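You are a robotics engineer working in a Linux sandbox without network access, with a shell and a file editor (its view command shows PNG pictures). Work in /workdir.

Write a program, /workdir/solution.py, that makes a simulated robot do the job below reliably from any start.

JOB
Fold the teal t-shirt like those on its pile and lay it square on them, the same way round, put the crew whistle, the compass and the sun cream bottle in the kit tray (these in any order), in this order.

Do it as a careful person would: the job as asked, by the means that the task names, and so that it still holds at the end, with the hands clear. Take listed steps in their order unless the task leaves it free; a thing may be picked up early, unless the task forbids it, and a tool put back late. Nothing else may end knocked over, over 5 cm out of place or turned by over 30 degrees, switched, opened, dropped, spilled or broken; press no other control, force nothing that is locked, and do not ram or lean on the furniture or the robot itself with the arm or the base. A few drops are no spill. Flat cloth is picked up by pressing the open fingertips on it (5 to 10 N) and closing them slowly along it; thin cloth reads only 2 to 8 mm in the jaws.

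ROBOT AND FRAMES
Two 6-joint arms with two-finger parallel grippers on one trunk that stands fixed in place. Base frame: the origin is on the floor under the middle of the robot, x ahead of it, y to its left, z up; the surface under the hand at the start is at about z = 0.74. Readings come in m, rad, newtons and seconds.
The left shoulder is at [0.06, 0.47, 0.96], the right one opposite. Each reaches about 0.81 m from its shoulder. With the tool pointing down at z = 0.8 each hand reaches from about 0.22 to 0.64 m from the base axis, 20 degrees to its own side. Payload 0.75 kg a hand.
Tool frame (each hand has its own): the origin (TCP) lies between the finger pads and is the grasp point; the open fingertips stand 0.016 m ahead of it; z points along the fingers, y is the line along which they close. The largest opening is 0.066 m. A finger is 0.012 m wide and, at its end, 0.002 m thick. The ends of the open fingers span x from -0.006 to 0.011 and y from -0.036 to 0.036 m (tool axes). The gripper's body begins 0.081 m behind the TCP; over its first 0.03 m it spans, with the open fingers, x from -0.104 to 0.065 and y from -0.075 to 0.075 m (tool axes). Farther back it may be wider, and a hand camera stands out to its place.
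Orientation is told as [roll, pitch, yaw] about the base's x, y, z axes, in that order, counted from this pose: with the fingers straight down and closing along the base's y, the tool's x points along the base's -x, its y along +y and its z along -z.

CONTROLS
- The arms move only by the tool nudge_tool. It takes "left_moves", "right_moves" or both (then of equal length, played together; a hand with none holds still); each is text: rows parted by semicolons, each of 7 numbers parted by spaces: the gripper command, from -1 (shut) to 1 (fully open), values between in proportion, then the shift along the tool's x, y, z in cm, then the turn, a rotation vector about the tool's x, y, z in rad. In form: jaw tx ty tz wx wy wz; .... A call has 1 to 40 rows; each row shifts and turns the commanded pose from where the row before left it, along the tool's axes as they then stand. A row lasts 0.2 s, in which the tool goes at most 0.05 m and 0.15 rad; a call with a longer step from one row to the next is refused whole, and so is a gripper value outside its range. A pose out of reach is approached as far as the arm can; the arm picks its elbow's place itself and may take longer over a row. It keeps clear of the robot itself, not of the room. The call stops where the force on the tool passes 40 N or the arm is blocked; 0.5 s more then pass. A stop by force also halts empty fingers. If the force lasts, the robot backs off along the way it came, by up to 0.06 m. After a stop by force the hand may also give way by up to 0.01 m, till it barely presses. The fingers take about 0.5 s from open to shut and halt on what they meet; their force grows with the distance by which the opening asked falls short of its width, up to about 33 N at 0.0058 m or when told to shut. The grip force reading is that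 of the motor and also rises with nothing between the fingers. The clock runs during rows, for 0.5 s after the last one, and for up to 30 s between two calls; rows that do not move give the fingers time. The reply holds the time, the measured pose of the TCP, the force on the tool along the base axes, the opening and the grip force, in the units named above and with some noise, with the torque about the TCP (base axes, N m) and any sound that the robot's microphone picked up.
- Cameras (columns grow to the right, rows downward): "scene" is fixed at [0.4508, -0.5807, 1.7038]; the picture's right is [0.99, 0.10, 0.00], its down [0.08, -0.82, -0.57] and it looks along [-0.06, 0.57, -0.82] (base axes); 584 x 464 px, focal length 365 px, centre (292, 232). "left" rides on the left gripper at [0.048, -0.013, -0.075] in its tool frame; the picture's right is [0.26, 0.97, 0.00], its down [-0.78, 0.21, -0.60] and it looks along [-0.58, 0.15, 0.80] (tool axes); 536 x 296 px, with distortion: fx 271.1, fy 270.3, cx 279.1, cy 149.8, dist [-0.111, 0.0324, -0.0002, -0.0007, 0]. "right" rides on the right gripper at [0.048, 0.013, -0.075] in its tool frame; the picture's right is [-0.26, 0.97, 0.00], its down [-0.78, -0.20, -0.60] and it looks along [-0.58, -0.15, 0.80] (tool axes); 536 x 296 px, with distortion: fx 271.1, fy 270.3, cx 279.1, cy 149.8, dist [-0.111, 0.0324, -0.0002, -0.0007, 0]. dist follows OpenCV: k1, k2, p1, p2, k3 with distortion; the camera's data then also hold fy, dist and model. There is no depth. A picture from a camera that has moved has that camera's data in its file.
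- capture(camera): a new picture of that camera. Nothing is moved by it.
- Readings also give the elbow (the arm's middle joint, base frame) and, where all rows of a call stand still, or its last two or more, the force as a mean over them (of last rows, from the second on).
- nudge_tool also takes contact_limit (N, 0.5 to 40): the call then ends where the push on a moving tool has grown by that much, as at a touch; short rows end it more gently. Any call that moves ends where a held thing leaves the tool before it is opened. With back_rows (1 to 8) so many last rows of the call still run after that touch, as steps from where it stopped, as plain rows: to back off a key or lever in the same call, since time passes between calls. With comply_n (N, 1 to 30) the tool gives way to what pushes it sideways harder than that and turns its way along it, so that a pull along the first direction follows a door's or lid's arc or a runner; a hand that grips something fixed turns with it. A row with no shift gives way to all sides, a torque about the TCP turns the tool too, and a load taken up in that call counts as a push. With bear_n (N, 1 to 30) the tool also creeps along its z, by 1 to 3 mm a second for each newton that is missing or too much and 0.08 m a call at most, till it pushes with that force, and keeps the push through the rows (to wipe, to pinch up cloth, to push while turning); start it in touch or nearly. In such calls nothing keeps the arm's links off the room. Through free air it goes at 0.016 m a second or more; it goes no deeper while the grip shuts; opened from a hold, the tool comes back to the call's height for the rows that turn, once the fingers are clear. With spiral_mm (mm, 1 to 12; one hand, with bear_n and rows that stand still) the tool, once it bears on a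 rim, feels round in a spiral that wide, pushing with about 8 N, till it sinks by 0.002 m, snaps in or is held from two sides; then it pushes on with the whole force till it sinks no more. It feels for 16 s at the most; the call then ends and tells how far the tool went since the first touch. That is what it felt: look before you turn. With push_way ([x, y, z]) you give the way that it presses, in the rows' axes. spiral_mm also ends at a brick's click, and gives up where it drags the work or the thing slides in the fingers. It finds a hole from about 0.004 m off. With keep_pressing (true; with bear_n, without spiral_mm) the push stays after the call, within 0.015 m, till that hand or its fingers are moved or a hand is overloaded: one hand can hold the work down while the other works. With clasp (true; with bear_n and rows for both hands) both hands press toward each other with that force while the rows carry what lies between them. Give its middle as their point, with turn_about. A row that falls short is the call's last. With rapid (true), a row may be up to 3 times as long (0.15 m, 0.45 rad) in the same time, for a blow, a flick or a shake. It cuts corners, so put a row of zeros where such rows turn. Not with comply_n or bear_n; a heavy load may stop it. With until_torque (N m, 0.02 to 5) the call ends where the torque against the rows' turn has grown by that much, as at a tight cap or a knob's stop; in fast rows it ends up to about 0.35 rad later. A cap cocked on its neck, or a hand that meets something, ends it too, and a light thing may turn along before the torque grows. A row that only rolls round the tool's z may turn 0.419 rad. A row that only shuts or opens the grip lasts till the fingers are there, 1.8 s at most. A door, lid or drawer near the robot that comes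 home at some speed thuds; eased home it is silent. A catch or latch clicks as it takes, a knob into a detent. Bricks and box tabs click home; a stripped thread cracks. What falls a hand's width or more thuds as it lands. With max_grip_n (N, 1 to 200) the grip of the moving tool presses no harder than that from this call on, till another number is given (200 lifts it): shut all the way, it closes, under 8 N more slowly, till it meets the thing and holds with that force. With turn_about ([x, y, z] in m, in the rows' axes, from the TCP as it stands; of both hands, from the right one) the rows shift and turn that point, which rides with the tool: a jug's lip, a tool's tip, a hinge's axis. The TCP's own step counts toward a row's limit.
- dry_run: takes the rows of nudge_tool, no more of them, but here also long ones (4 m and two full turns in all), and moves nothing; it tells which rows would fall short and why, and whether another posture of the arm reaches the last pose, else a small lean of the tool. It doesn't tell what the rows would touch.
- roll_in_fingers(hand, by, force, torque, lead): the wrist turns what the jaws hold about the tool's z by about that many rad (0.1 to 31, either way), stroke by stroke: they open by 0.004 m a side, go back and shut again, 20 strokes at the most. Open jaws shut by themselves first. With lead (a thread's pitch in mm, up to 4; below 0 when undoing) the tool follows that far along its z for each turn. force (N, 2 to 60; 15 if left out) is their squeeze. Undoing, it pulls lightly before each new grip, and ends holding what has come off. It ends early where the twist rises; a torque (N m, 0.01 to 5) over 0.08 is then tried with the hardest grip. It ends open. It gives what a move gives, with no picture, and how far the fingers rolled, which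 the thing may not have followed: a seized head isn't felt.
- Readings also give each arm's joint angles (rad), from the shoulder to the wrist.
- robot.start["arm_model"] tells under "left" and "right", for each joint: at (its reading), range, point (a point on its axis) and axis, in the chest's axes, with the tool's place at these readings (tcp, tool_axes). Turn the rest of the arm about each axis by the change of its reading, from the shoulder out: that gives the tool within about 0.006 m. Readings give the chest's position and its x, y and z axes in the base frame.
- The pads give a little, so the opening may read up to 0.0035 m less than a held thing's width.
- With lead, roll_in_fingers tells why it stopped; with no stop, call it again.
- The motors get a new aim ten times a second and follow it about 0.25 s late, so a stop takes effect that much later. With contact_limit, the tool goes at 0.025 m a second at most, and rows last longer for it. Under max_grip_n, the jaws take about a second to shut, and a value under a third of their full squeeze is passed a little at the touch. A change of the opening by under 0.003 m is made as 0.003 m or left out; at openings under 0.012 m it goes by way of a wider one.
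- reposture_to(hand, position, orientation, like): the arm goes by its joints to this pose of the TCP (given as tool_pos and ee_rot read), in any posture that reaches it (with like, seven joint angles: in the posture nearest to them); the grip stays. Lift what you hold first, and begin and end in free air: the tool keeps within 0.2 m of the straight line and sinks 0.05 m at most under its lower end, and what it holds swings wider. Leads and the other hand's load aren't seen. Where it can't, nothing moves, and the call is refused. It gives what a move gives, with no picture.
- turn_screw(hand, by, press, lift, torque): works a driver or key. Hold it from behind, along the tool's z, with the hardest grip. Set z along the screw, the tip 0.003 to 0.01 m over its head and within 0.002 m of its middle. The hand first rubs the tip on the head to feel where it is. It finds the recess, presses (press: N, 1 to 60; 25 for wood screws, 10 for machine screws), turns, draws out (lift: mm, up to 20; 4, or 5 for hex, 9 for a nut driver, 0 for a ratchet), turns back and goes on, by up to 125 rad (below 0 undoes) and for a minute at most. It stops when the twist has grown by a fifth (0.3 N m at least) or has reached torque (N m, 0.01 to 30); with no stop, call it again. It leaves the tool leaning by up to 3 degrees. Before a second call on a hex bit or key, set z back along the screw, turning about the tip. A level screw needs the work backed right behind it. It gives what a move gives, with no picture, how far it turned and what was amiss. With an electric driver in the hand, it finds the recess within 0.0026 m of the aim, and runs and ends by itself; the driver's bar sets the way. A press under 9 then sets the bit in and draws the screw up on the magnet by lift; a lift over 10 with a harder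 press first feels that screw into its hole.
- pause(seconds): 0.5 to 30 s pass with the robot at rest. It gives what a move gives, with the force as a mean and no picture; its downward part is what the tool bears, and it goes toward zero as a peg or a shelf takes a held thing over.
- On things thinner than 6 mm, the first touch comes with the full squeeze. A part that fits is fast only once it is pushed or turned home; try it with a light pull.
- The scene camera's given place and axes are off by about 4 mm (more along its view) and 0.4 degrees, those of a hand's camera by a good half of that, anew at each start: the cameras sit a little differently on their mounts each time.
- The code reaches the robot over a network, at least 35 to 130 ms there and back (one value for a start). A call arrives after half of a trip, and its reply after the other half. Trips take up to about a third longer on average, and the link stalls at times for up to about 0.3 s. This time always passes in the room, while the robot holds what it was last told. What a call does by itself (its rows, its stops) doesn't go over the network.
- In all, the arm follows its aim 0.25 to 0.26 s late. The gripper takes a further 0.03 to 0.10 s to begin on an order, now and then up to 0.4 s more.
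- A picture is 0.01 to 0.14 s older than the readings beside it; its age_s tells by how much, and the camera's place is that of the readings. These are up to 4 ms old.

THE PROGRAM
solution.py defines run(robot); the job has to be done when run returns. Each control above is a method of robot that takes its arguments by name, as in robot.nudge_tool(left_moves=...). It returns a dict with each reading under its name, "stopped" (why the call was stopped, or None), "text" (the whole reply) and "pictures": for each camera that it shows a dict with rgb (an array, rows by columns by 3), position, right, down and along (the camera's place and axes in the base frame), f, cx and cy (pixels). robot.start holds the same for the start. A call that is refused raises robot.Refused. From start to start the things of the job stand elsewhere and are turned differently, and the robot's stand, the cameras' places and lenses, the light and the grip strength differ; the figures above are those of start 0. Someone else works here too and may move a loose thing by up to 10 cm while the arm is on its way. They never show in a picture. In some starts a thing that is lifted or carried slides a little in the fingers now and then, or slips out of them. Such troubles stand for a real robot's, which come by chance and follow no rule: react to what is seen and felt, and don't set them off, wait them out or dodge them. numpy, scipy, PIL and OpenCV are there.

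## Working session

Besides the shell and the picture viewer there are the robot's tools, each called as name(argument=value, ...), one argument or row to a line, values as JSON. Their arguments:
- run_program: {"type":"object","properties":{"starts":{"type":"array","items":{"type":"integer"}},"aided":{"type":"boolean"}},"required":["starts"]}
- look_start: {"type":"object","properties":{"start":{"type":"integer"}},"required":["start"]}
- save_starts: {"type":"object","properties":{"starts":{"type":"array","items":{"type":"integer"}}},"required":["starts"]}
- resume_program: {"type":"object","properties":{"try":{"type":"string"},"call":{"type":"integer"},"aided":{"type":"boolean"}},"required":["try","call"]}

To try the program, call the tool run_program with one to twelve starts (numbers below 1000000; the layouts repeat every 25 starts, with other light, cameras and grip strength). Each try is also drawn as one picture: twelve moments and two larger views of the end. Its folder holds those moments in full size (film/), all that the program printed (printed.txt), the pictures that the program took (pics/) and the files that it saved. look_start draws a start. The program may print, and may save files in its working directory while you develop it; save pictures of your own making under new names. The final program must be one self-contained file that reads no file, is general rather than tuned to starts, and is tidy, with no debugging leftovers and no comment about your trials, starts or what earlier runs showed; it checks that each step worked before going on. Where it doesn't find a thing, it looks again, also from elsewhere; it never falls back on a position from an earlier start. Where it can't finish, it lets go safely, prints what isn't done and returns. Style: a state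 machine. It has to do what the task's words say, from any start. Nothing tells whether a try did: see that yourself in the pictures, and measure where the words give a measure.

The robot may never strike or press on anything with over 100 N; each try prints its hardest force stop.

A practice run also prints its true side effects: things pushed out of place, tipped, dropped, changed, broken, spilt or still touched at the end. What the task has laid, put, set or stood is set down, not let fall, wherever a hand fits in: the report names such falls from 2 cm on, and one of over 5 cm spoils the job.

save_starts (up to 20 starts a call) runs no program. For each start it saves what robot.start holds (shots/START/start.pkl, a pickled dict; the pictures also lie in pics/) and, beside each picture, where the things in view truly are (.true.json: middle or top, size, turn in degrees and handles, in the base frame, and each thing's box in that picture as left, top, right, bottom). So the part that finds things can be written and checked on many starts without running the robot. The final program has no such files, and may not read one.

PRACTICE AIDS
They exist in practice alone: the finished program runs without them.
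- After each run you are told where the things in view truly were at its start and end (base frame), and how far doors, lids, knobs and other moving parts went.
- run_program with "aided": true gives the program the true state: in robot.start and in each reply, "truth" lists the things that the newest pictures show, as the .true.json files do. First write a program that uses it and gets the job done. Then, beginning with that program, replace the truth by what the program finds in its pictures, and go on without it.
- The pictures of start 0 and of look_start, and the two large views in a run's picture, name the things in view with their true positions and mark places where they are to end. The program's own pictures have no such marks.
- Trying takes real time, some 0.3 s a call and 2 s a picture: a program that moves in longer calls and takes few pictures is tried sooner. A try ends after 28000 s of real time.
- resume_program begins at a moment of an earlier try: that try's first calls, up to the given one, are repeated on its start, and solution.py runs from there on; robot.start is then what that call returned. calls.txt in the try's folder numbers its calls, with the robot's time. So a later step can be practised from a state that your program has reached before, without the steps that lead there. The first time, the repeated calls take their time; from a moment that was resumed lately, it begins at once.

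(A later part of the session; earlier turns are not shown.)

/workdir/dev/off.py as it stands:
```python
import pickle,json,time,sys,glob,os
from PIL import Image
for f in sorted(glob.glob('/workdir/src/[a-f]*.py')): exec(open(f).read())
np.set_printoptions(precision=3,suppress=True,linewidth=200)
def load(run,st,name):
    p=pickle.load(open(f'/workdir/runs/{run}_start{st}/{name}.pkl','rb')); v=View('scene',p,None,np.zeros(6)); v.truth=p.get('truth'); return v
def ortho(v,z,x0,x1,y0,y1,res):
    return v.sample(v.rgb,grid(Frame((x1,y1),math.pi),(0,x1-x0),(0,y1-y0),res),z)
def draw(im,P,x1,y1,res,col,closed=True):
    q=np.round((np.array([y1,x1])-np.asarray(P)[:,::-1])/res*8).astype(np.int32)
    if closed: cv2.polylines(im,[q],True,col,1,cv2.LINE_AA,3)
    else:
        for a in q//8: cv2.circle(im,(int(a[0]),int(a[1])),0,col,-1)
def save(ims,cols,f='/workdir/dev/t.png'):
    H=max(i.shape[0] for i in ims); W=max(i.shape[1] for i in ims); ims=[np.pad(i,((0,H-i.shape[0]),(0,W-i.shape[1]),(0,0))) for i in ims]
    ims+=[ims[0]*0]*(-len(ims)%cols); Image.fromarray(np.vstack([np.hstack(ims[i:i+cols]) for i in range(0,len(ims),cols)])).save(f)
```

run_program(
  starts=[830,831,832,833,834,835,836,837,838,839,840,841],
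  aided=false,
)

```text
start 830: the program ran to its end; ended at 280 s after 167 calls; force stops 0; side effects: none; picture: runs/056_start830/film.png
truly, at the start (base frame, m): teal t-shirt middle [0.461, 0.05, 0.742], its own corners (two of the hem, then the upper outer ends) [[0.229, -0.117, 0.742], [0.23, 0.216, 0.742], [0.576, 0.302, 0.743], [0.576, -0.203, 0.743]], the middle of its top edge [0.664, 0.05, 0.742], 100% lying open; crew whistle middle [0.578, 0.361, 0.75], turned -48.0 degrees; kit tray top [0.316, 0.346, 0.744], turned -89.0 degrees; compass middle [0.392, 0.502, 0.749], turned 116.0 degrees; sun cream bottle middle [0.645, -0.343, 0.783], turned -10.0 degrees; kit tray middle [0.316, 0.346, 0.757], turned -89.0 degrees; folded teal t-shirt middle [0.357, -0.295, 0.771], turned -99.0 degrees; folded teal t-shirt middle [0.355, -0.297, 0.75], turned -101.0 degrees
truly, at the end (base frame, m): teal t-shirt middle [0.349, -0.293, 0.796], its own corners (two of the hem, then the upper outer ends) [[0.431, -0.281, 0.792], [0.418, -0.322, 0.792], [0.391, -0.319, 0.79], [0.377, -0.339, 0.796]], the middle of its top edge [0.46, -0.313, 0.783], 26% lying open; crew whistle middle [0.343, 0.313, 0.754], turned 4.0 degrees; kit tray top [0.316, 0.346, 0.744], turned -89.0 degrees; compass middle [0.336, 0.376, 0.753], turned 27.0 degrees; sun cream bottle middle [0.279, 0.35, 0.787], turned 0.0 degrees; kit tray middle [0.316, 0.346, 0.757], turned -89.0 degrees; folded teal t-shirt middle [0.357, -0.296, 0.771], turned -99.0 degrees; folded teal t-shirt middle [0.355, -0.297, 0.75], turned -101.0 degrees
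The job is done.

start 831: the program ran to its end; ended at 283 s after 158 calls; force stops 0; side effects: none; picture: runs/056_start831/film.png
truly, at the start (base frame, m): teal t-shirt middle [0.461, 0.05, 0.742], its own corners (two of the hem, then the upper outer ends) [[0.23, -0.117, 0.742], [0.23, 0.216, 0.742], [0.576, 0.302, 0.743], [0.576, -0.202, 0.743]], the middle of its top edge [0.664, 0.05, 0.742], 100% lying open; crew whistle middle [0.444, 0.542, 0.75], turned -91.0 degrees; kit tray top [0.394, 0.361, 0.744], turned -84.0 degrees; compass middle [0.28, 0.527, 0.749], turned -58.0 degrees; sun cream bottle middle [0.637, -0.304, 0.783], turned -4.0 degrees; kit tray middle [0.394, 0.361, 0.757], turned -84.0 degrees; folded teal t-shirt middle [0.357, -0.309, 0.771], turned -97.0 degrees; folded teal t-shirt middle [0.355, -0.311, 0.75], turned -99.0 degrees
truly, at the end (base frame, m): teal t-shirt middle [0.344, -0.314, 0.795], its own corners (two of the hem, then the upper outer ends) [[0.417, -0.299, 0.791], [0.41, -0.341, 0.791], [0.387, -0.32, 0.786], [0.362, -0.349, 0.795]], the middle of its top edge [0.459, -0.321, 0.783], 27% lying open; crew whistle middle [0.417, 0.33, 0.754], turned -173.0 degrees; kit tray top [0.394, 0.361, 0.744], turned -84.0 degrees; compass middle [0.413, 0.385, 0.753], turned -142.0 degrees; sun cream bottle middle [0.361, 0.359, 0.787], turned 5.0 degrees; folded teal t-shirt middle [0.357, -0.309, 0.771], turned -97.0 degrees; kit tray middle [0.394, 0.361, 0.757], turned -84.0 degrees; folded teal t-shirt middle [0.355, -0.311, 0.75], turned -99.0 degrees
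The job is done.

start 832: the program ran to its end; ended at 280 s after 158 calls; force stops 0; side effects: none; picture: runs/056_start832/film.png
truly, at the start (base frame, m): teal t-shirt middle [0.461, 0.05, 0.742], its own corners (two of the hem, then the upper outer ends) [[0.229, -0.117, 0.742], [0.23, 0.216, 0.742], [0.576, 0.302, 0.743], [0.576, -0.203, 0.743]], the middle of its top edge [0.664, 0.05, 0.742], 100% lying open; crew whistle middle [0.577, 0.355, 0.75], turned -175.0 degrees; kit tray top [0.316, 0.36, 0.744], turned -91.0 degrees; compass middle [0.41, 0.532, 0.749], turned 24.0 degrees; sun cream bottle middle [0.609, -0.262, 0.783], turned -82.0 degrees; kit tray middle [0.316, 0.36, 0.757], turned -91.0 degrees; folded teal t-shirt middle [0.353, -0.32, 0.771], turned -83.0 degrees; folded teal t-shirt middle [0.353, -0.313, 0.75], turned -86.0 degrees
truly, at the end (base frame, m): teal t-shirt middle [0.343, -0.327, 0.795], its own corners (two of the hem, then the upper outer ends) [[0.42, -0.293, 0.792], [0.423, -0.351, 0.79], [0.387, -0.311, 0.788], [0.379, -0.362, 0.794]], the middle of its top edge [0.455, -0.305, 0.783], 28% lying open; crew whistle middle [0.334, 0.329, 0.754], turned -180.0 degrees; kit tray top [0.316, 0.36, 0.744], turned -91.0 degrees; compass middle [0.335, 0.389, 0.753], turned -65.0 degrees; sun cream bottle middle [0.276, 0.367, 0.787], turned 0.0 degrees; kit tray middle [0.316, 0.36, 0.757], turned -91.0 degrees; folded teal t-shirt middle [0.353, -0.32, 0.771], turned -83.0 degrees; folded teal t-shirt middle [0.353, -0.313, 0.75], turned -86.0 degrees
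the sun cream bottle slid in the fingers
The job is done.

start 833: the program ran to its end; ended at 280 s after 160 calls; force stops 0; side effects: none; picture: runs/056_start833/film.png
truly, at the start (base frame, m): teal t-shirt middle [0.461, 0.05, 0.742], its own corners (two of the hem, then the upper outer ends) [[0.23, -0.117, 0.742], [0.23, 0.216, 0.742], [0.576, 0.302, 0.743], [0.576, -0.202, 0.743]], the middle of its top edge [0.664, 0.05, 0.742], 100% lying open; crew whistle middle [0.321, 0.481, 0.75], turned -80.0 degrees; kit tray top [0.388, 0.345, 0.744], turned -89.0 degrees; compass middle [0.257, 0.536, 0.749], turned 58.0 degrees; sun cream bottle middle [0.593, -0.311, 0.783], turned 176.0 degrees; kit tray middle [0.388, 0.345, 0.757], turned -89.0 degrees; folded teal t-shirt middle [0.401, -0.34, 0.771], turned -100.0 degrees; folded teal t-shirt middle [0.399, -0.341, 0.75], turned -103.0 degrees
truly, at the end (base frame, m): teal t-shirt middle [0.39, -0.338, 0.794], its own corners (two of the hem, then the upper outer ends) [[0.478, -0.315, 0.792], [0.463, -0.353, 0.79], [0.397, -0.367, 0.791], [0.414, -0.373, 0.797]], the middle of its top edge [0.498, -0.358, 0.783], 29% lying open; crew whistle middle [0.411, 0.31, 0.754], turned -1.0 degrees; kit tray top [0.388, 0.346, 0.744], turned -89.0 degrees; compass middle [0.407, 0.374, 0.753], turned -32.0 degrees; sun cream bottle middle [0.354, 0.348, 0.787], turned -179.0 degrees; folded teal t-shirt middle [0.4, -0.35, 0.771], turned -98.0 degrees; kit tray middle [0.388, 0.346, 0.757], turned -89.0 degrees
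The job is done.

start 834: the program ran to its end; ended at 283 s after 162 calls; force stops 0; side effects: none; picture: runs/056_start834/film.png
truly, at the start (base frame, m): teal t-shirt middle [0.461, 0.05, 0.742], its own corners (two of the hem, then the upper outer ends) [[0.23, -0.117, 0.742], [0.23, 0.216, 0.742], [0.576, 0.302, 0.743], [0.576, -0.202, 0.743]], the middle of its top edge [0.664, 0.05, 0.742], 100% lying open; crew whistle middle [0.267, 0.516, 0.75], turned -11.0 degrees; kit tray top [0.363, 0.368, 0.744], turned -123.0 degrees; compass middle [0.332, 0.638, 0.749], turned 39.0 degrees; sun cream bottle middle [0.577, -0.354, 0.783], turned 83.0 degrees; kit tray middle [0.363, 0.368, 0.757], turned -123.0 degrees; folded teal t-shirt middle [0.352, -0.295, 0.771], turned -100.0 degrees; folded teal t-shirt middle [0.35, -0.296, 0.75], turned -103.0 degrees
truly, at the end (base frame, m): teal t-shirt middle [0.338, -0.298, 0.795], its own corners (two of the hem, then the upper outer ends) [[0.435, -0.285, 0.792], [0.419, -0.336, 0.795], [0.38, -0.324, 0.791], [0.354, -0.318, 0.8]], the middle of its top edge [0.443, -0.326, 0.783], 27% lying open; crew whistle middle [0.359, 0.328, 0.754], turned -36.0 degrees; kit tray top [0.363, 0.368, 0.744], turned -123.0 degrees; compass middle [0.395, 0.381, 0.753], turned 91.0 degrees; sun cream bottle middle [0.335, 0.392, 0.787], turned -34.0 degrees; kit tray middle [0.363, 0.368, 0.757], turned -123.0 degrees; folded teal t-shirt middle [0.352, -0.295, 0.771], turned -100.0 degrees; folded teal t-shirt middle [0.35, -0.296, 0.75], turned -103.0 degrees
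The job is done.

start 835: the program ran to its end; ended at 302 s after 167 calls; force stops 0; side effects: none; picture: runs/056_start835/film.png
truly, at the start (base frame, m): teal t-shirt middle [0.411, 0.05, 0.742], its own corners (two of the hem, then the upper outer ends) [[0.179, -0.117, 0.742], [0.18, 0.216, 0.742], [0.526, 0.302, 0.743], [0.526, -0.203, 0.743]], the middle of its top edge [0.614, 0.05, 0.742], 100% lying open; crew whistle middle [0.306, 0.505, 0.75], turned -61.0 degrees; kit tray top [0.274, 0.337, 0.744], turned -87.0 degrees; compass middle [0.448, 0.361, 0.749], turned -50.0 degrees; sun cream bottle middle [0.591, -0.23, 0.783], turned 27.0 degrees; folded teal t-shirt middle [0.313, -0.321, 0.771], turned -74.0 degrees; kit tray middle [0.274, 0.337, 0.757], turned -87.0 degrees
truly, at the end (base frame, m): teal t-shirt middle [0.309, -0.326, 0.795], its own corners (two of the hem, then the upper outer ends) [[0.381, -0.275, 0.793], [0.387, -0.321, 0.792], [0.35, -0.302, 0.786], [0.345, -0.358, 0.796]], the middle of its top edge [0.415, -0.289, 0.783], 28% lying open; crew whistle middle [0.291, 0.301, 0.754], turned 1.0 degrees; kit tray top [0.274, 0.337, 0.744], turned -87.0 degrees; compass middle [0.291, 0.364, 0.753], turned -141.0 degrees; sun cream bottle middle [0.232, 0.329, 0.765], turned 57.0 degrees; folded teal t-shirt middle [0.313, -0.322, 0.771], turned -74.0 degrees; kit tray middle [0.274, 0.337, 0.757], turned -87.0 degrees; folded teal t-shirt middle [0.312, -0.314, 0.75], turned -76.0 degrees
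pass_on: the sun cream bottle has turned too far in the fingers to be stood up
The job is done.

start 836: the program ran to its end; ended at 278 s after 157 calls; force stops 0; side effects: none; picture: runs/056_start836/film.png
truly, at the start (base frame, m): teal t-shirt middle [0.461, 0.05, 0.742], its own corners (two of the hem, then the upper outer ends) [[0.229, -0.117, 0.742], [0.23, 0.216, 0.742], [0.576, 0.302, 0.743], [0.576, -0.203, 0.743]], the middle of its top edge [0.664, 0.05, 0.742], 100% lying open; crew whistle middle [0.504, 0.405, 0.75], turned -114.0 degrees; kit tray top [0.307, 0.371, 0.744], turned -94.0 degrees; compass middle [0.401, 0.532, 0.749], turned -59.0 degrees; sun cream bottle middle [0.62, -0.298, 0.783], turned 171.0 degrees; kit tray middle [0.307, 0.371, 0.757], turned -94.0 degrees; folded teal t-shirt middle [0.387, -0.32, 0.771], turned -92.0 degrees; folded teal t-shirt middle [0.385, -0.319, 0.75], turned -95.0 degrees
truly, at the end (base frame, m): teal t-shirt middle [0.375, -0.323, 0.795], its own corners (two of the hem, then the upper outer ends) [[0.463, -0.296, 0.792], [0.463, -0.355, 0.791], [0.416, -0.322, 0.787], [0.4, -0.358, 0.794]], the middle of its top edge [0.485, -0.322, 0.783], 27% lying open; crew whistle middle [0.328, 0.332, 0.754], turned 175.0 degrees; kit tray top [0.314, 0.37, 0.744], turned -95.0 degrees; compass middle [0.336, 0.4, 0.753], turned 27.0 degrees; sun cream bottle middle [0.274, 0.377, 0.787], turned 177.0 degrees; kit tray middle [0.314, 0.37, 0.757], turned -95.0 degrees; folded teal t-shirt middle [0.387, -0.32, 0.771], turned -92.0 degrees; folded teal t-shirt middle [0.385, -0.319, 0.75], turned -95.0 degrees
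The job is done.

start 837: the program ran to its end; ended at 314 s after 176 calls; force stops 0; side effects: none; picture: runs/056_start837/film.png
truly, at the start (base frame, m): teal t-shirt middle [0.461, 0.05, 0.742], its own corners (two of the hem, then the upper outer ends) [[0.229, -0.117, 0.742], [0.23, 0.216, 0.742], [0.576, 0.302, 0.743], [0.576, -0.203, 0.743]], the middle of its top edge [0.664, 0.05, 0.742], 100% lying open; crew whistle middle [0.47, 0.489, 0.75], turned 68.0 degrees; kit tray top [0.333, 0.372, 0.744], turned -15.0 degrees; compass middle [0.325, 0.584, 0.749], turned -53.0 degrees; sun cream bottle middle [0.564, -0.266, 0.783], turned -154.0 degrees; kit tray middle [0.333, 0.372, 0.757], turned -15.0 degrees; folded teal t-shirt middle [0.345, -0.293, 0.771], turned -90.0 degrees; folded teal t-shirt middle [0.344, -0.291, 0.75], turned -93.0 degrees
truly, at the end (base frame, m): teal t-shirt middle [0.334, -0.3, 0.794], its own corners (two of the hem, then the upper outer ends) [[0.413, -0.277, 0.791], [0.411, -0.324, 0.79], [0.366, -0.276, 0.79], [0.362, -0.32, 0.793]], the middle of its top edge [0.454, -0.294, 0.783], 28% lying open; crew whistle middle [0.347, 0.331, 0.754], turned -16.0 degrees; kit tray top [0.333, 0.372, 0.744], turned -15.0 degrees; compass middle [0.356, 0.407, 0.753], turned 18.0 degrees; sun cream bottle middle [0.295, 0.383, 0.787], turned 165.0 degrees; kit tray middle [0.333, 0.372, 0.757], turned -15.0 degrees; folded teal t-shirt middle [0.345, -0.293, 0.771], turned -90.0 degrees; folded teal t-shirt middle [0.344, -0.291, 0.75], turned -93.0 degrees
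pick_up: the fingers missed the compass
The job is done.

start 838: the program ran to its end; ended at 299 s after 169 calls; force stops 0; side effects: none; picture: runs/056_start838/film.png
truly, at the start (base frame, m): teal t-shirt middle [0.461, 0.05, 0.742], its own corners (two of the hem, then the upper outer ends) [[0.229, -0.117, 0.742], [0.23, 0.216, 0.742], [0.576, 0.302, 0.743], [0.576, -0.203, 0.743]], the middle of its top edge [0.664, 0.05, 0.742], 100% lying open; crew whistle middle [0.335, 0.594, 0.75], turned 42.0 degrees; kit tray top [0.311, 0.379, 0.744], turned -75.0 degrees; compass middle [0.535, 0.375, 0.749], turned -84.0 degrees; sun cream bottle middle [0.542, -0.271, 0.783], turned 34.0 degrees; kit tray middle [0.311, 0.379, 0.757], turned -75.0 degrees; folded teal t-shirt middle [0.364, -0.298, 0.771], turned -81.0 degrees; folded teal t-shirt middle [0.364, -0.29, 0.75], turned -84.0 degrees
truly, at the end (base frame, m): teal t-shirt middle [0.356, -0.298, 0.795], its own corners (two of the hem, then the upper outer ends) [[0.455, -0.25, 0.793], [0.453, -0.301, 0.792], [0.398, -0.268, 0.792], [0.372, -0.338, 0.795]], the middle of its top edge [0.453, -0.292, 0.788], 26% lying open; crew whistle middle [0.35, 0.35, 0.754], turned 16.0 degrees; kit tray top [0.317, 0.38, 0.744], turned -75.0 degrees; compass middle [0.328, 0.408, 0.753], turned -159.0 degrees; sun cream bottle middle [0.279, 0.368, 0.787], turned 16.0 degrees; kit tray middle [0.317, 0.38, 0.757], turned -75.0 degrees; folded teal t-shirt middle [0.364, -0.298, 0.771], turned -81.0 degrees; folded teal t-shirt middle [0.364, -0.29, 0.75], turned -84.0 degrees
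pick_up: the compass is no longer where it was
The job is done.

start 839: the program ran to its end; ended at 291 s after 166 calls; force stops 0; side effects: none; picture: runs/056_start839/film.png
truly, at the start (base frame, m): teal t-shirt middle [0.461, 0.05, 0.742], its own corners (two of the hem, then the upper outer ends) [[0.229, -0.117, 0.742], [0.23, 0.216, 0.742], [0.576, 0.302, 0.743], [0.576, -0.203, 0.743]], the middle of its top edge [0.664, 0.05, 0.742], 100% lying open; crew whistle middle [0.401, 0.584, 0.75], turned 111.0 degrees; kit tray top [0.399, 0.366, 0.744], turned -89.0 degrees; compass middle [0.242, 0.535, 0.749], turned 64.0 degrees; sun cream bottle middle [0.536, -0.416, 0.783], turned -91.0 degrees; kit tray middle [0.399, 0.366, 0.757], turned -89.0 degrees; folded teal t-shirt middle [0.363, -0.288, 0.771], turned -93.0 degrees; folded teal t-shirt middle [0.361, -0.288, 0.75], turned -96.0 degrees
truly, at the end (base frame, m): teal t-shirt middle [0.346, -0.294, 0.795], its own corners (two of the hem, then the upper outer ends) [[0.417, -0.289, 0.79], [0.422, -0.313, 0.792], [0.389, -0.243, 0.791], [0.383, -0.346, 0.799]], the middle of its top edge [0.461, -0.278, 0.783], 27% lying open; crew whistle middle [0.421, 0.33, 0.754], turned 180.0 degrees; kit tray top [0.399, 0.366, 0.744], turned -89.0 degrees; compass middle [0.422, 0.4, 0.753], turned -27.0 degrees; sun cream bottle middle [0.362, 0.368, 0.787], turned 0.0 degrees; kit tray middle [0.399, 0.366, 0.757], turned -89.0 degrees; folded teal t-shirt middle [0.363, -0.289, 0.771], turned -93.0 degrees; folded teal t-shirt middle [0.361, -0.288, 0.75], turned -96.0 degrees
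The job is done.

start 840: the program ran to its end; ended at 287 s after 161 calls; force stops 0; side effects: none; picture: runs/056_start840/film.png
truly, at the start (base frame, m): teal t-shirt middle [0.461, 0.05, 0.742], its own corners (two of the hem, then the upper outer ends) [[0.229, -0.117, 0.742], [0.23, 0.216, 0.742], [0.576, 0.302, 0.743], [0.576, -0.203, 0.743]], the middle of its top edge [0.664, 0.05, 0.742], 100% lying open; crew whistle middle [0.426, 0.519, 0.75], turned 171.0 degrees; kit tray top [0.352, 0.353, 0.744], turned -72.0 degrees; compass middle [0.309, 0.632, 0.749], turned -23.0 degrees; sun cream bottle middle [0.545, -0.274, 0.783], turned -41.0 degrees; kit tray middle [0.352, 0.353, 0.757], turned -72.0 degrees; folded teal t-shirt middle [0.349, -0.297, 0.771], turned -85.0 degrees; folded teal t-shirt middle [0.349, -0.291, 0.75], turned -87.0 degrees
truly, at the end (base frame, m): teal t-shirt middle [0.346, -0.304, 0.796], its own corners (two of the hem, then the upper outer ends) [[0.439, -0.269, 0.792], [0.438, -0.323, 0.793], [0.4, -0.277, 0.79], [0.36, -0.318, 0.796]], the middle of its top edge [0.449, -0.298, 0.788], 25% lying open; crew whistle middle [0.386, 0.33, 0.754], turned -164.0 degrees; kit tray top [0.352, 0.353, 0.744], turned -72.0 degrees; compass middle [0.358, 0.386, 0.753], turned -92.0 degrees; sun cream bottle middle [0.316, 0.343, 0.787], turned 22.0 degrees; kit tray middle [0.352, 0.353, 0.757], turned -72.0 degrees; folded teal t-shirt middle [0.349, -0.297, 0.771], turned -85.0 degrees; folded teal t-shirt middle [0.349, -0.291, 0.75], turned -87.0 degrees
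The job is done.

start 841: the program ran to its end; ended at 301 s after 171 calls; force stops 0; side effects: none; picture: runs/056_start841/film.png
truly, at the start (base frame, m): teal t-shirt middle [0.461, 0.05, 0.742], its own corners (two of the hem, then the upper outer ends) [[0.229, -0.117, 0.742], [0.23, 0.216, 0.742], [0.576, 0.302, 0.743], [0.576, -0.203, 0.743]], the middle of its top edge [0.664, 0.05, 0.742], 100% lying open; crew whistle middle [0.445, 0.491, 0.75], turned 101.0 degrees; kit tray top [0.326, 0.359, 0.744], turned -89.0 degrees; compass middle [0.356, 0.561, 0.749], turned 14.0 degrees; sun cream bottle middle [0.609, -0.232, 0.783], turned -132.0 degrees; kit tray middle [0.326, 0.359, 0.757], turned -89.0 degrees; folded teal t-shirt middle [0.424, -0.339, 0.771], turned -75.0 degrees
truly, at the end (base frame, m): teal t-shirt middle [0.41, -0.347, 0.795], its own corners (two of the hem, then the upper outer ends) [[0.471, -0.308, 0.791], [0.477, -0.36, 0.791], [0.437, -0.288, 0.791], [0.46, -0.386, 0.795]], the middle of its top edge [0.522, -0.302, 0.783], 28% lying open; crew whistle middle [0.342, 0.324, 0.754], turned 177.0 degrees; kit tray top [0.326, 0.359, 0.744], turned -89.0 degrees; compass middle [0.339, 0.382, 0.753], turned -72.0 degrees; sun cream bottle middle [0.282, 0.361, 0.787], turned 177.0 degrees; kit tray middle [0.326, 0.359, 0.757], turned -89.0 degrees; folded teal t-shirt middle [0.424, -0.34, 0.771], turned -75.0 degrees; folded teal t-shirt middle [0.422, -0.33, 0.75], turned -78.0 degrees
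pick_up: the fingers missed the compass
The job is done.
```

```bash
cd /workdir && python3 dev/stacks.py 056; ls runs/056_start835 runs/056_start835/pics | head -80; cat runs/056_start835/calls.txt | tail -50 | cut -c1-200
```

```text
runs/056_start835:
calls.txt
film
film.png
pics
printed.txt
solution.py

runs/056_start835/pics:
000_left.json
000_left.png
000_right.json
000_right.png
000_scene.json
000_scene.png
002_scene.json
002_scene.png
004_left.json
004_left.png
005_right.json
005_right.png
008_left.json
008_left.png
009_right.json
009_right.png
011_left.json
011_left.png
012_right.json
012_right.png
015_left.json
015_left.png
016_right.json
016_right.png
040_left.json
040_left.png
041_right.json
041_right.png
060_left.json
060_left.png
062_right.json
062_right.png
078_right.json
078_right.png
081_right.json
081_right.png
083_right.json
083_right.png
097_right.json
097_right.png
099_right.json
099_right.png
110_right.json
110_right.png
114_left.json
114_left.png
116_left.json
116_left.png
119_left.json
119_left.png
133_left.json
133_left.png
135_left.json
135_left.png
138_left.json
138_left.png
152_left.json
152_left.png
154_right.json
154_right.png
157_right.json
157_right.png
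162_right.json
162_right.png
175_left.json
175_left.png
178_right.json
178_right.png
181_left.json
181_left.png
195_left.json
118 214.1 s nudge_tool
119 215.0 s nudge_tool
120 217.8 s nudge_tool
121 218.9 s nudge_tool
122 221.5 s nudge_tool
123 224.9 s nudge_tool
124 225.1 s capture
125 228.8 s nudge_tool
126 228.9 s capture
127 233.6 s nudge_tool
128 233.8 s capture
129 235.0 s nudge_tool
130 236.3 s nudge_tool
131 237.3 s nudge_tool
132 242.1 s nudge_tool
133 242.2 s capture
134 243.1 s nudge_tool
135 244.0 s nudge_tool
136 244.8 s nudge_tool
137 247.6 s nudge_tool
138 248.4 s nudge_tool
139 249.9 s nudge_tool
140 250.8 s nudge_tool
141 252.9 s nudge_tool
142 254.5 s nudge_tool
143 258.0 s nudge_tool
144 259.0 s nudge_tool
145 259.1 s capture
146 262.8 s nudge_tool
147 262.9 s capture
148 267.0 s nudge_tool
149 270.6 s nudge_tool
150 270.8 s capture
151 271.8 s nudge_tool
152 273.1 s nudge_tool
153 274.6 s nudge_tool
154 274.8 s dry_run
155 278.0 s nudge_tool
156 280.5 s nudge_tool
157 281.3 s nudge_tool
158 284.2 s nudge_tool
159 286.0 s nudge_tool
160 288.7 s nudge_tool
161 294.5 s nudge_tool
162 294.7 s capture
163 295.7 s nudge_tool
164 296.6 s nudge_tool
165 297.6 s nudge_tool
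166 298.4 s nudge_tool
167 302.4 s nudge_tool
```

View /workdir/dev/t.png

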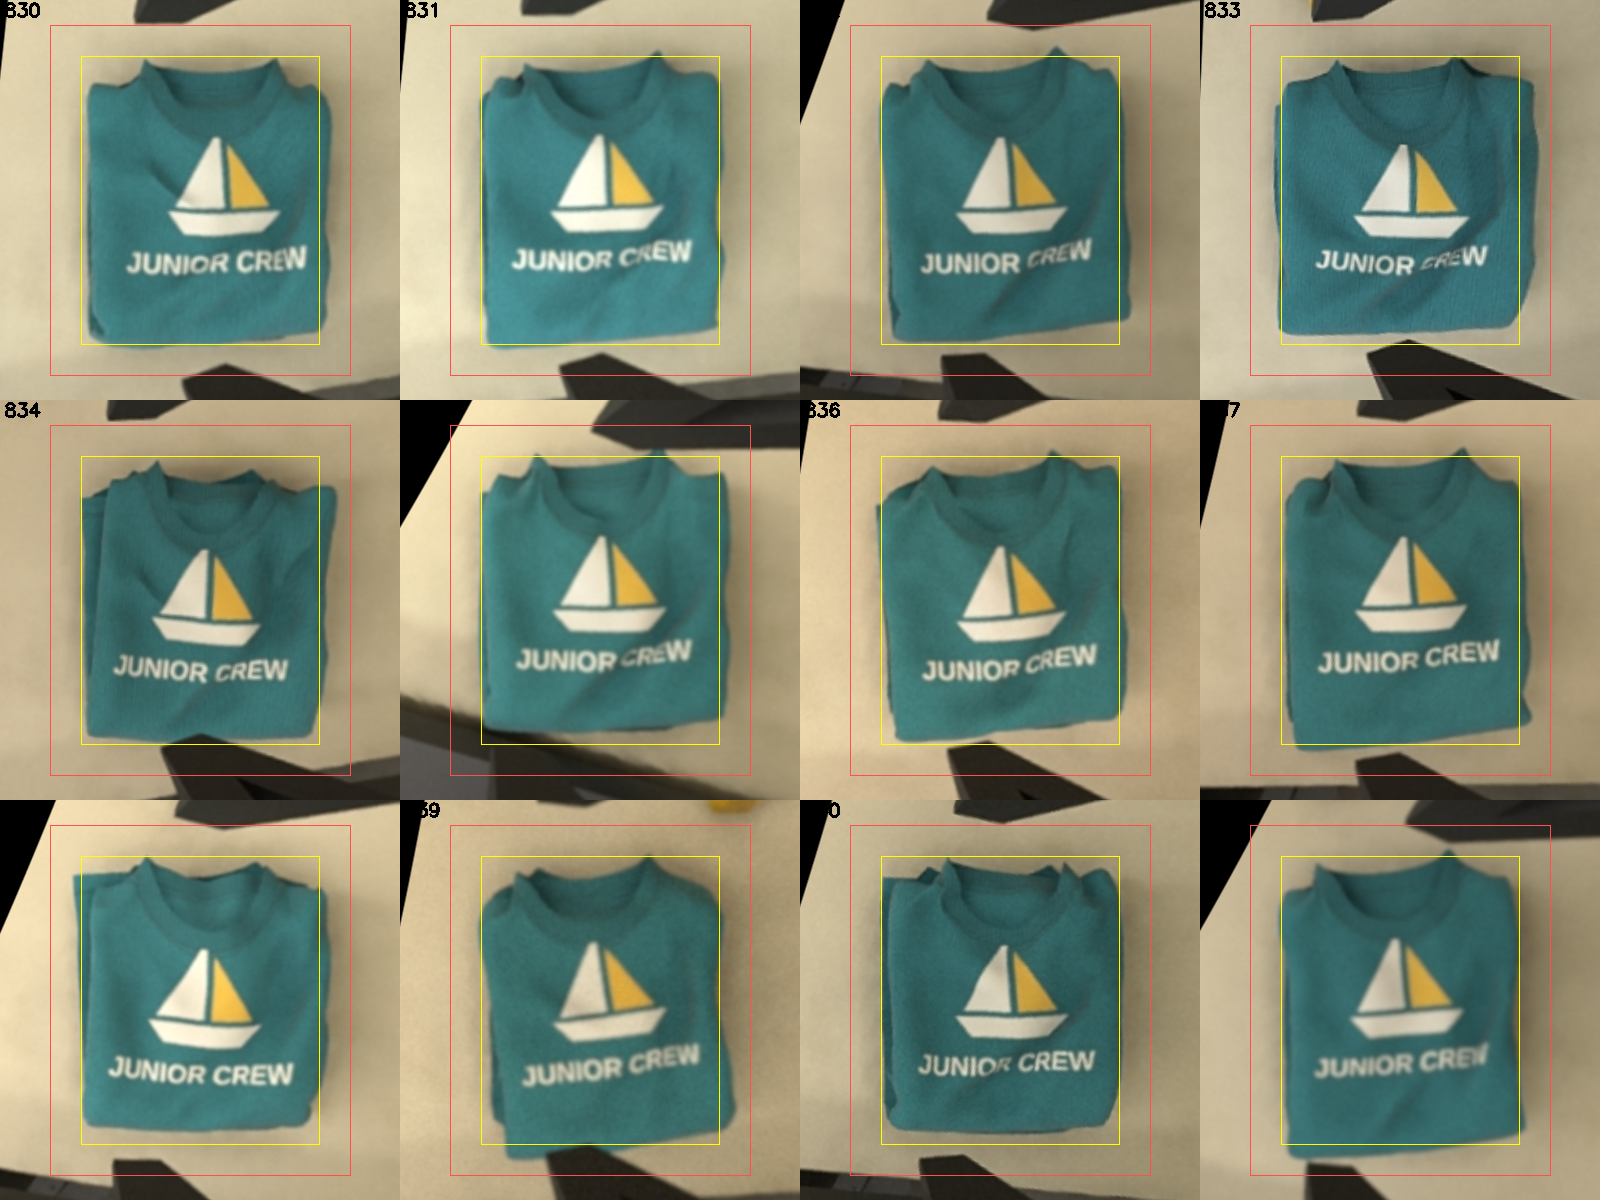

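View /workdir/runs/056_start835/film.png

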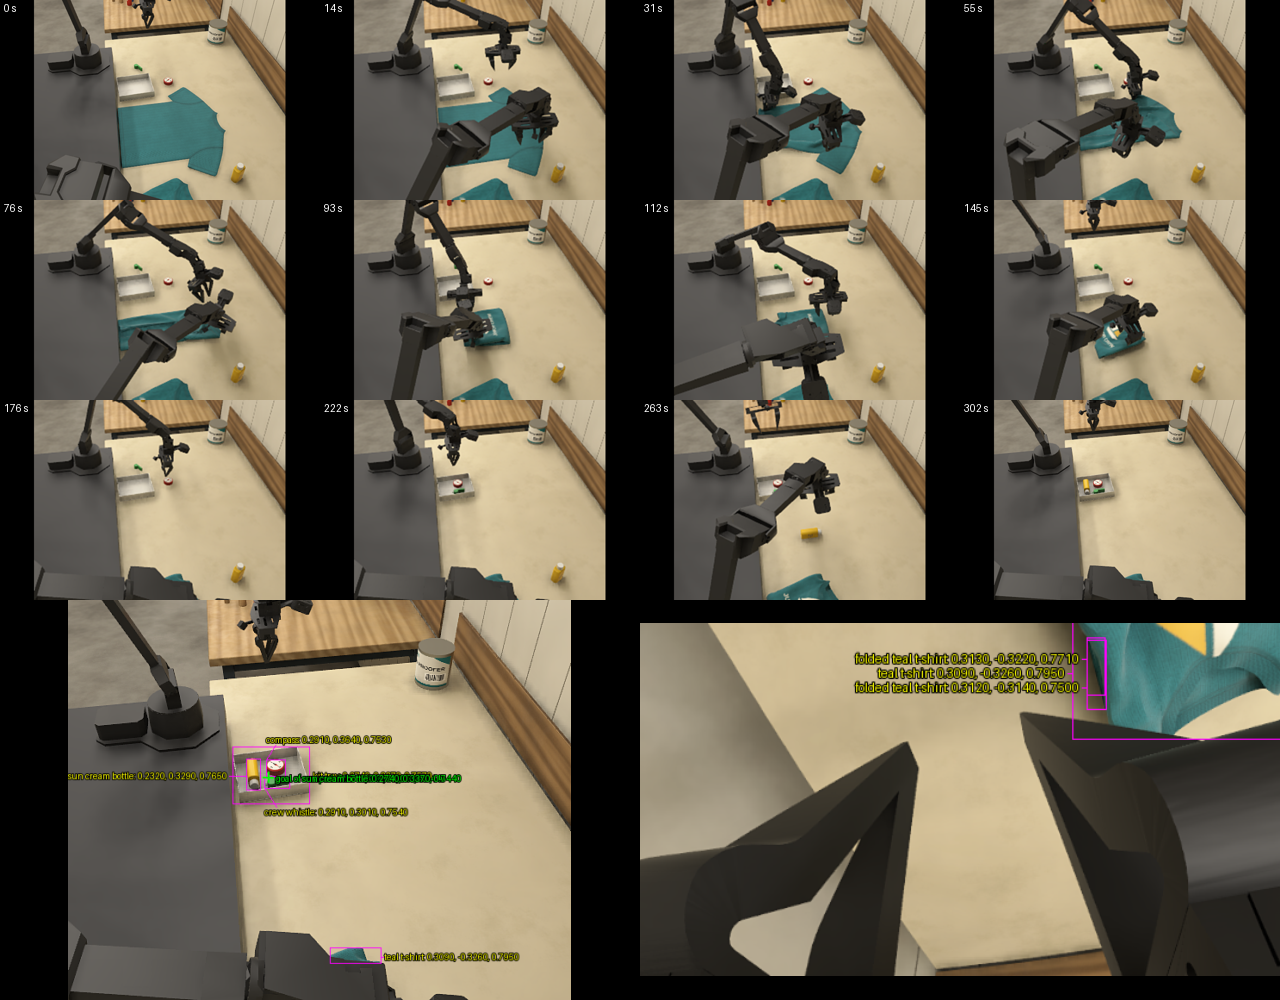

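```bash
cd /workdir && ls runs/056_start835/pics | grep png | tail -12; ls runs/056_start832/pics | grep png | tail -12; python3 - <<'E'
import cv2,glob,numpy as np
a=[f for f in sorted(glob.glob('runs/056_start835/pics/*.png'))][-9:]
b=[f for f in sorted(glob.glob('runs/056_start832/pics/*.png'))][-9:]
ims=[]
for f in a+b:
    im=cv2.imread(f); im=cv2.resize(im,(536,296)); cv2.putText(im,f.split('/')[1][-3:]+' '+f.split('/')[-1],(5,20),0,0.6,(0,0,255),2); ims.append(im)
cv2.imwrite('dev/t.png',np.vstack([np.hstack(ims[i:i+3]) for i in range(0,18,3)]))
E
```

```text
119_left.png
133_left.png
135_left.png
138_left.png
152_left.png
154_right.png
157_right.png
162_right.png
175_left.png
178_right.png
181_left.png
195_left.png
132_left.png
144_left.png
146_right.png
149_right.png
154_right.png
156_right.png
164_left.png
167_left.png
169_left.png
175_left.png
178_left.png
184_left.png
```

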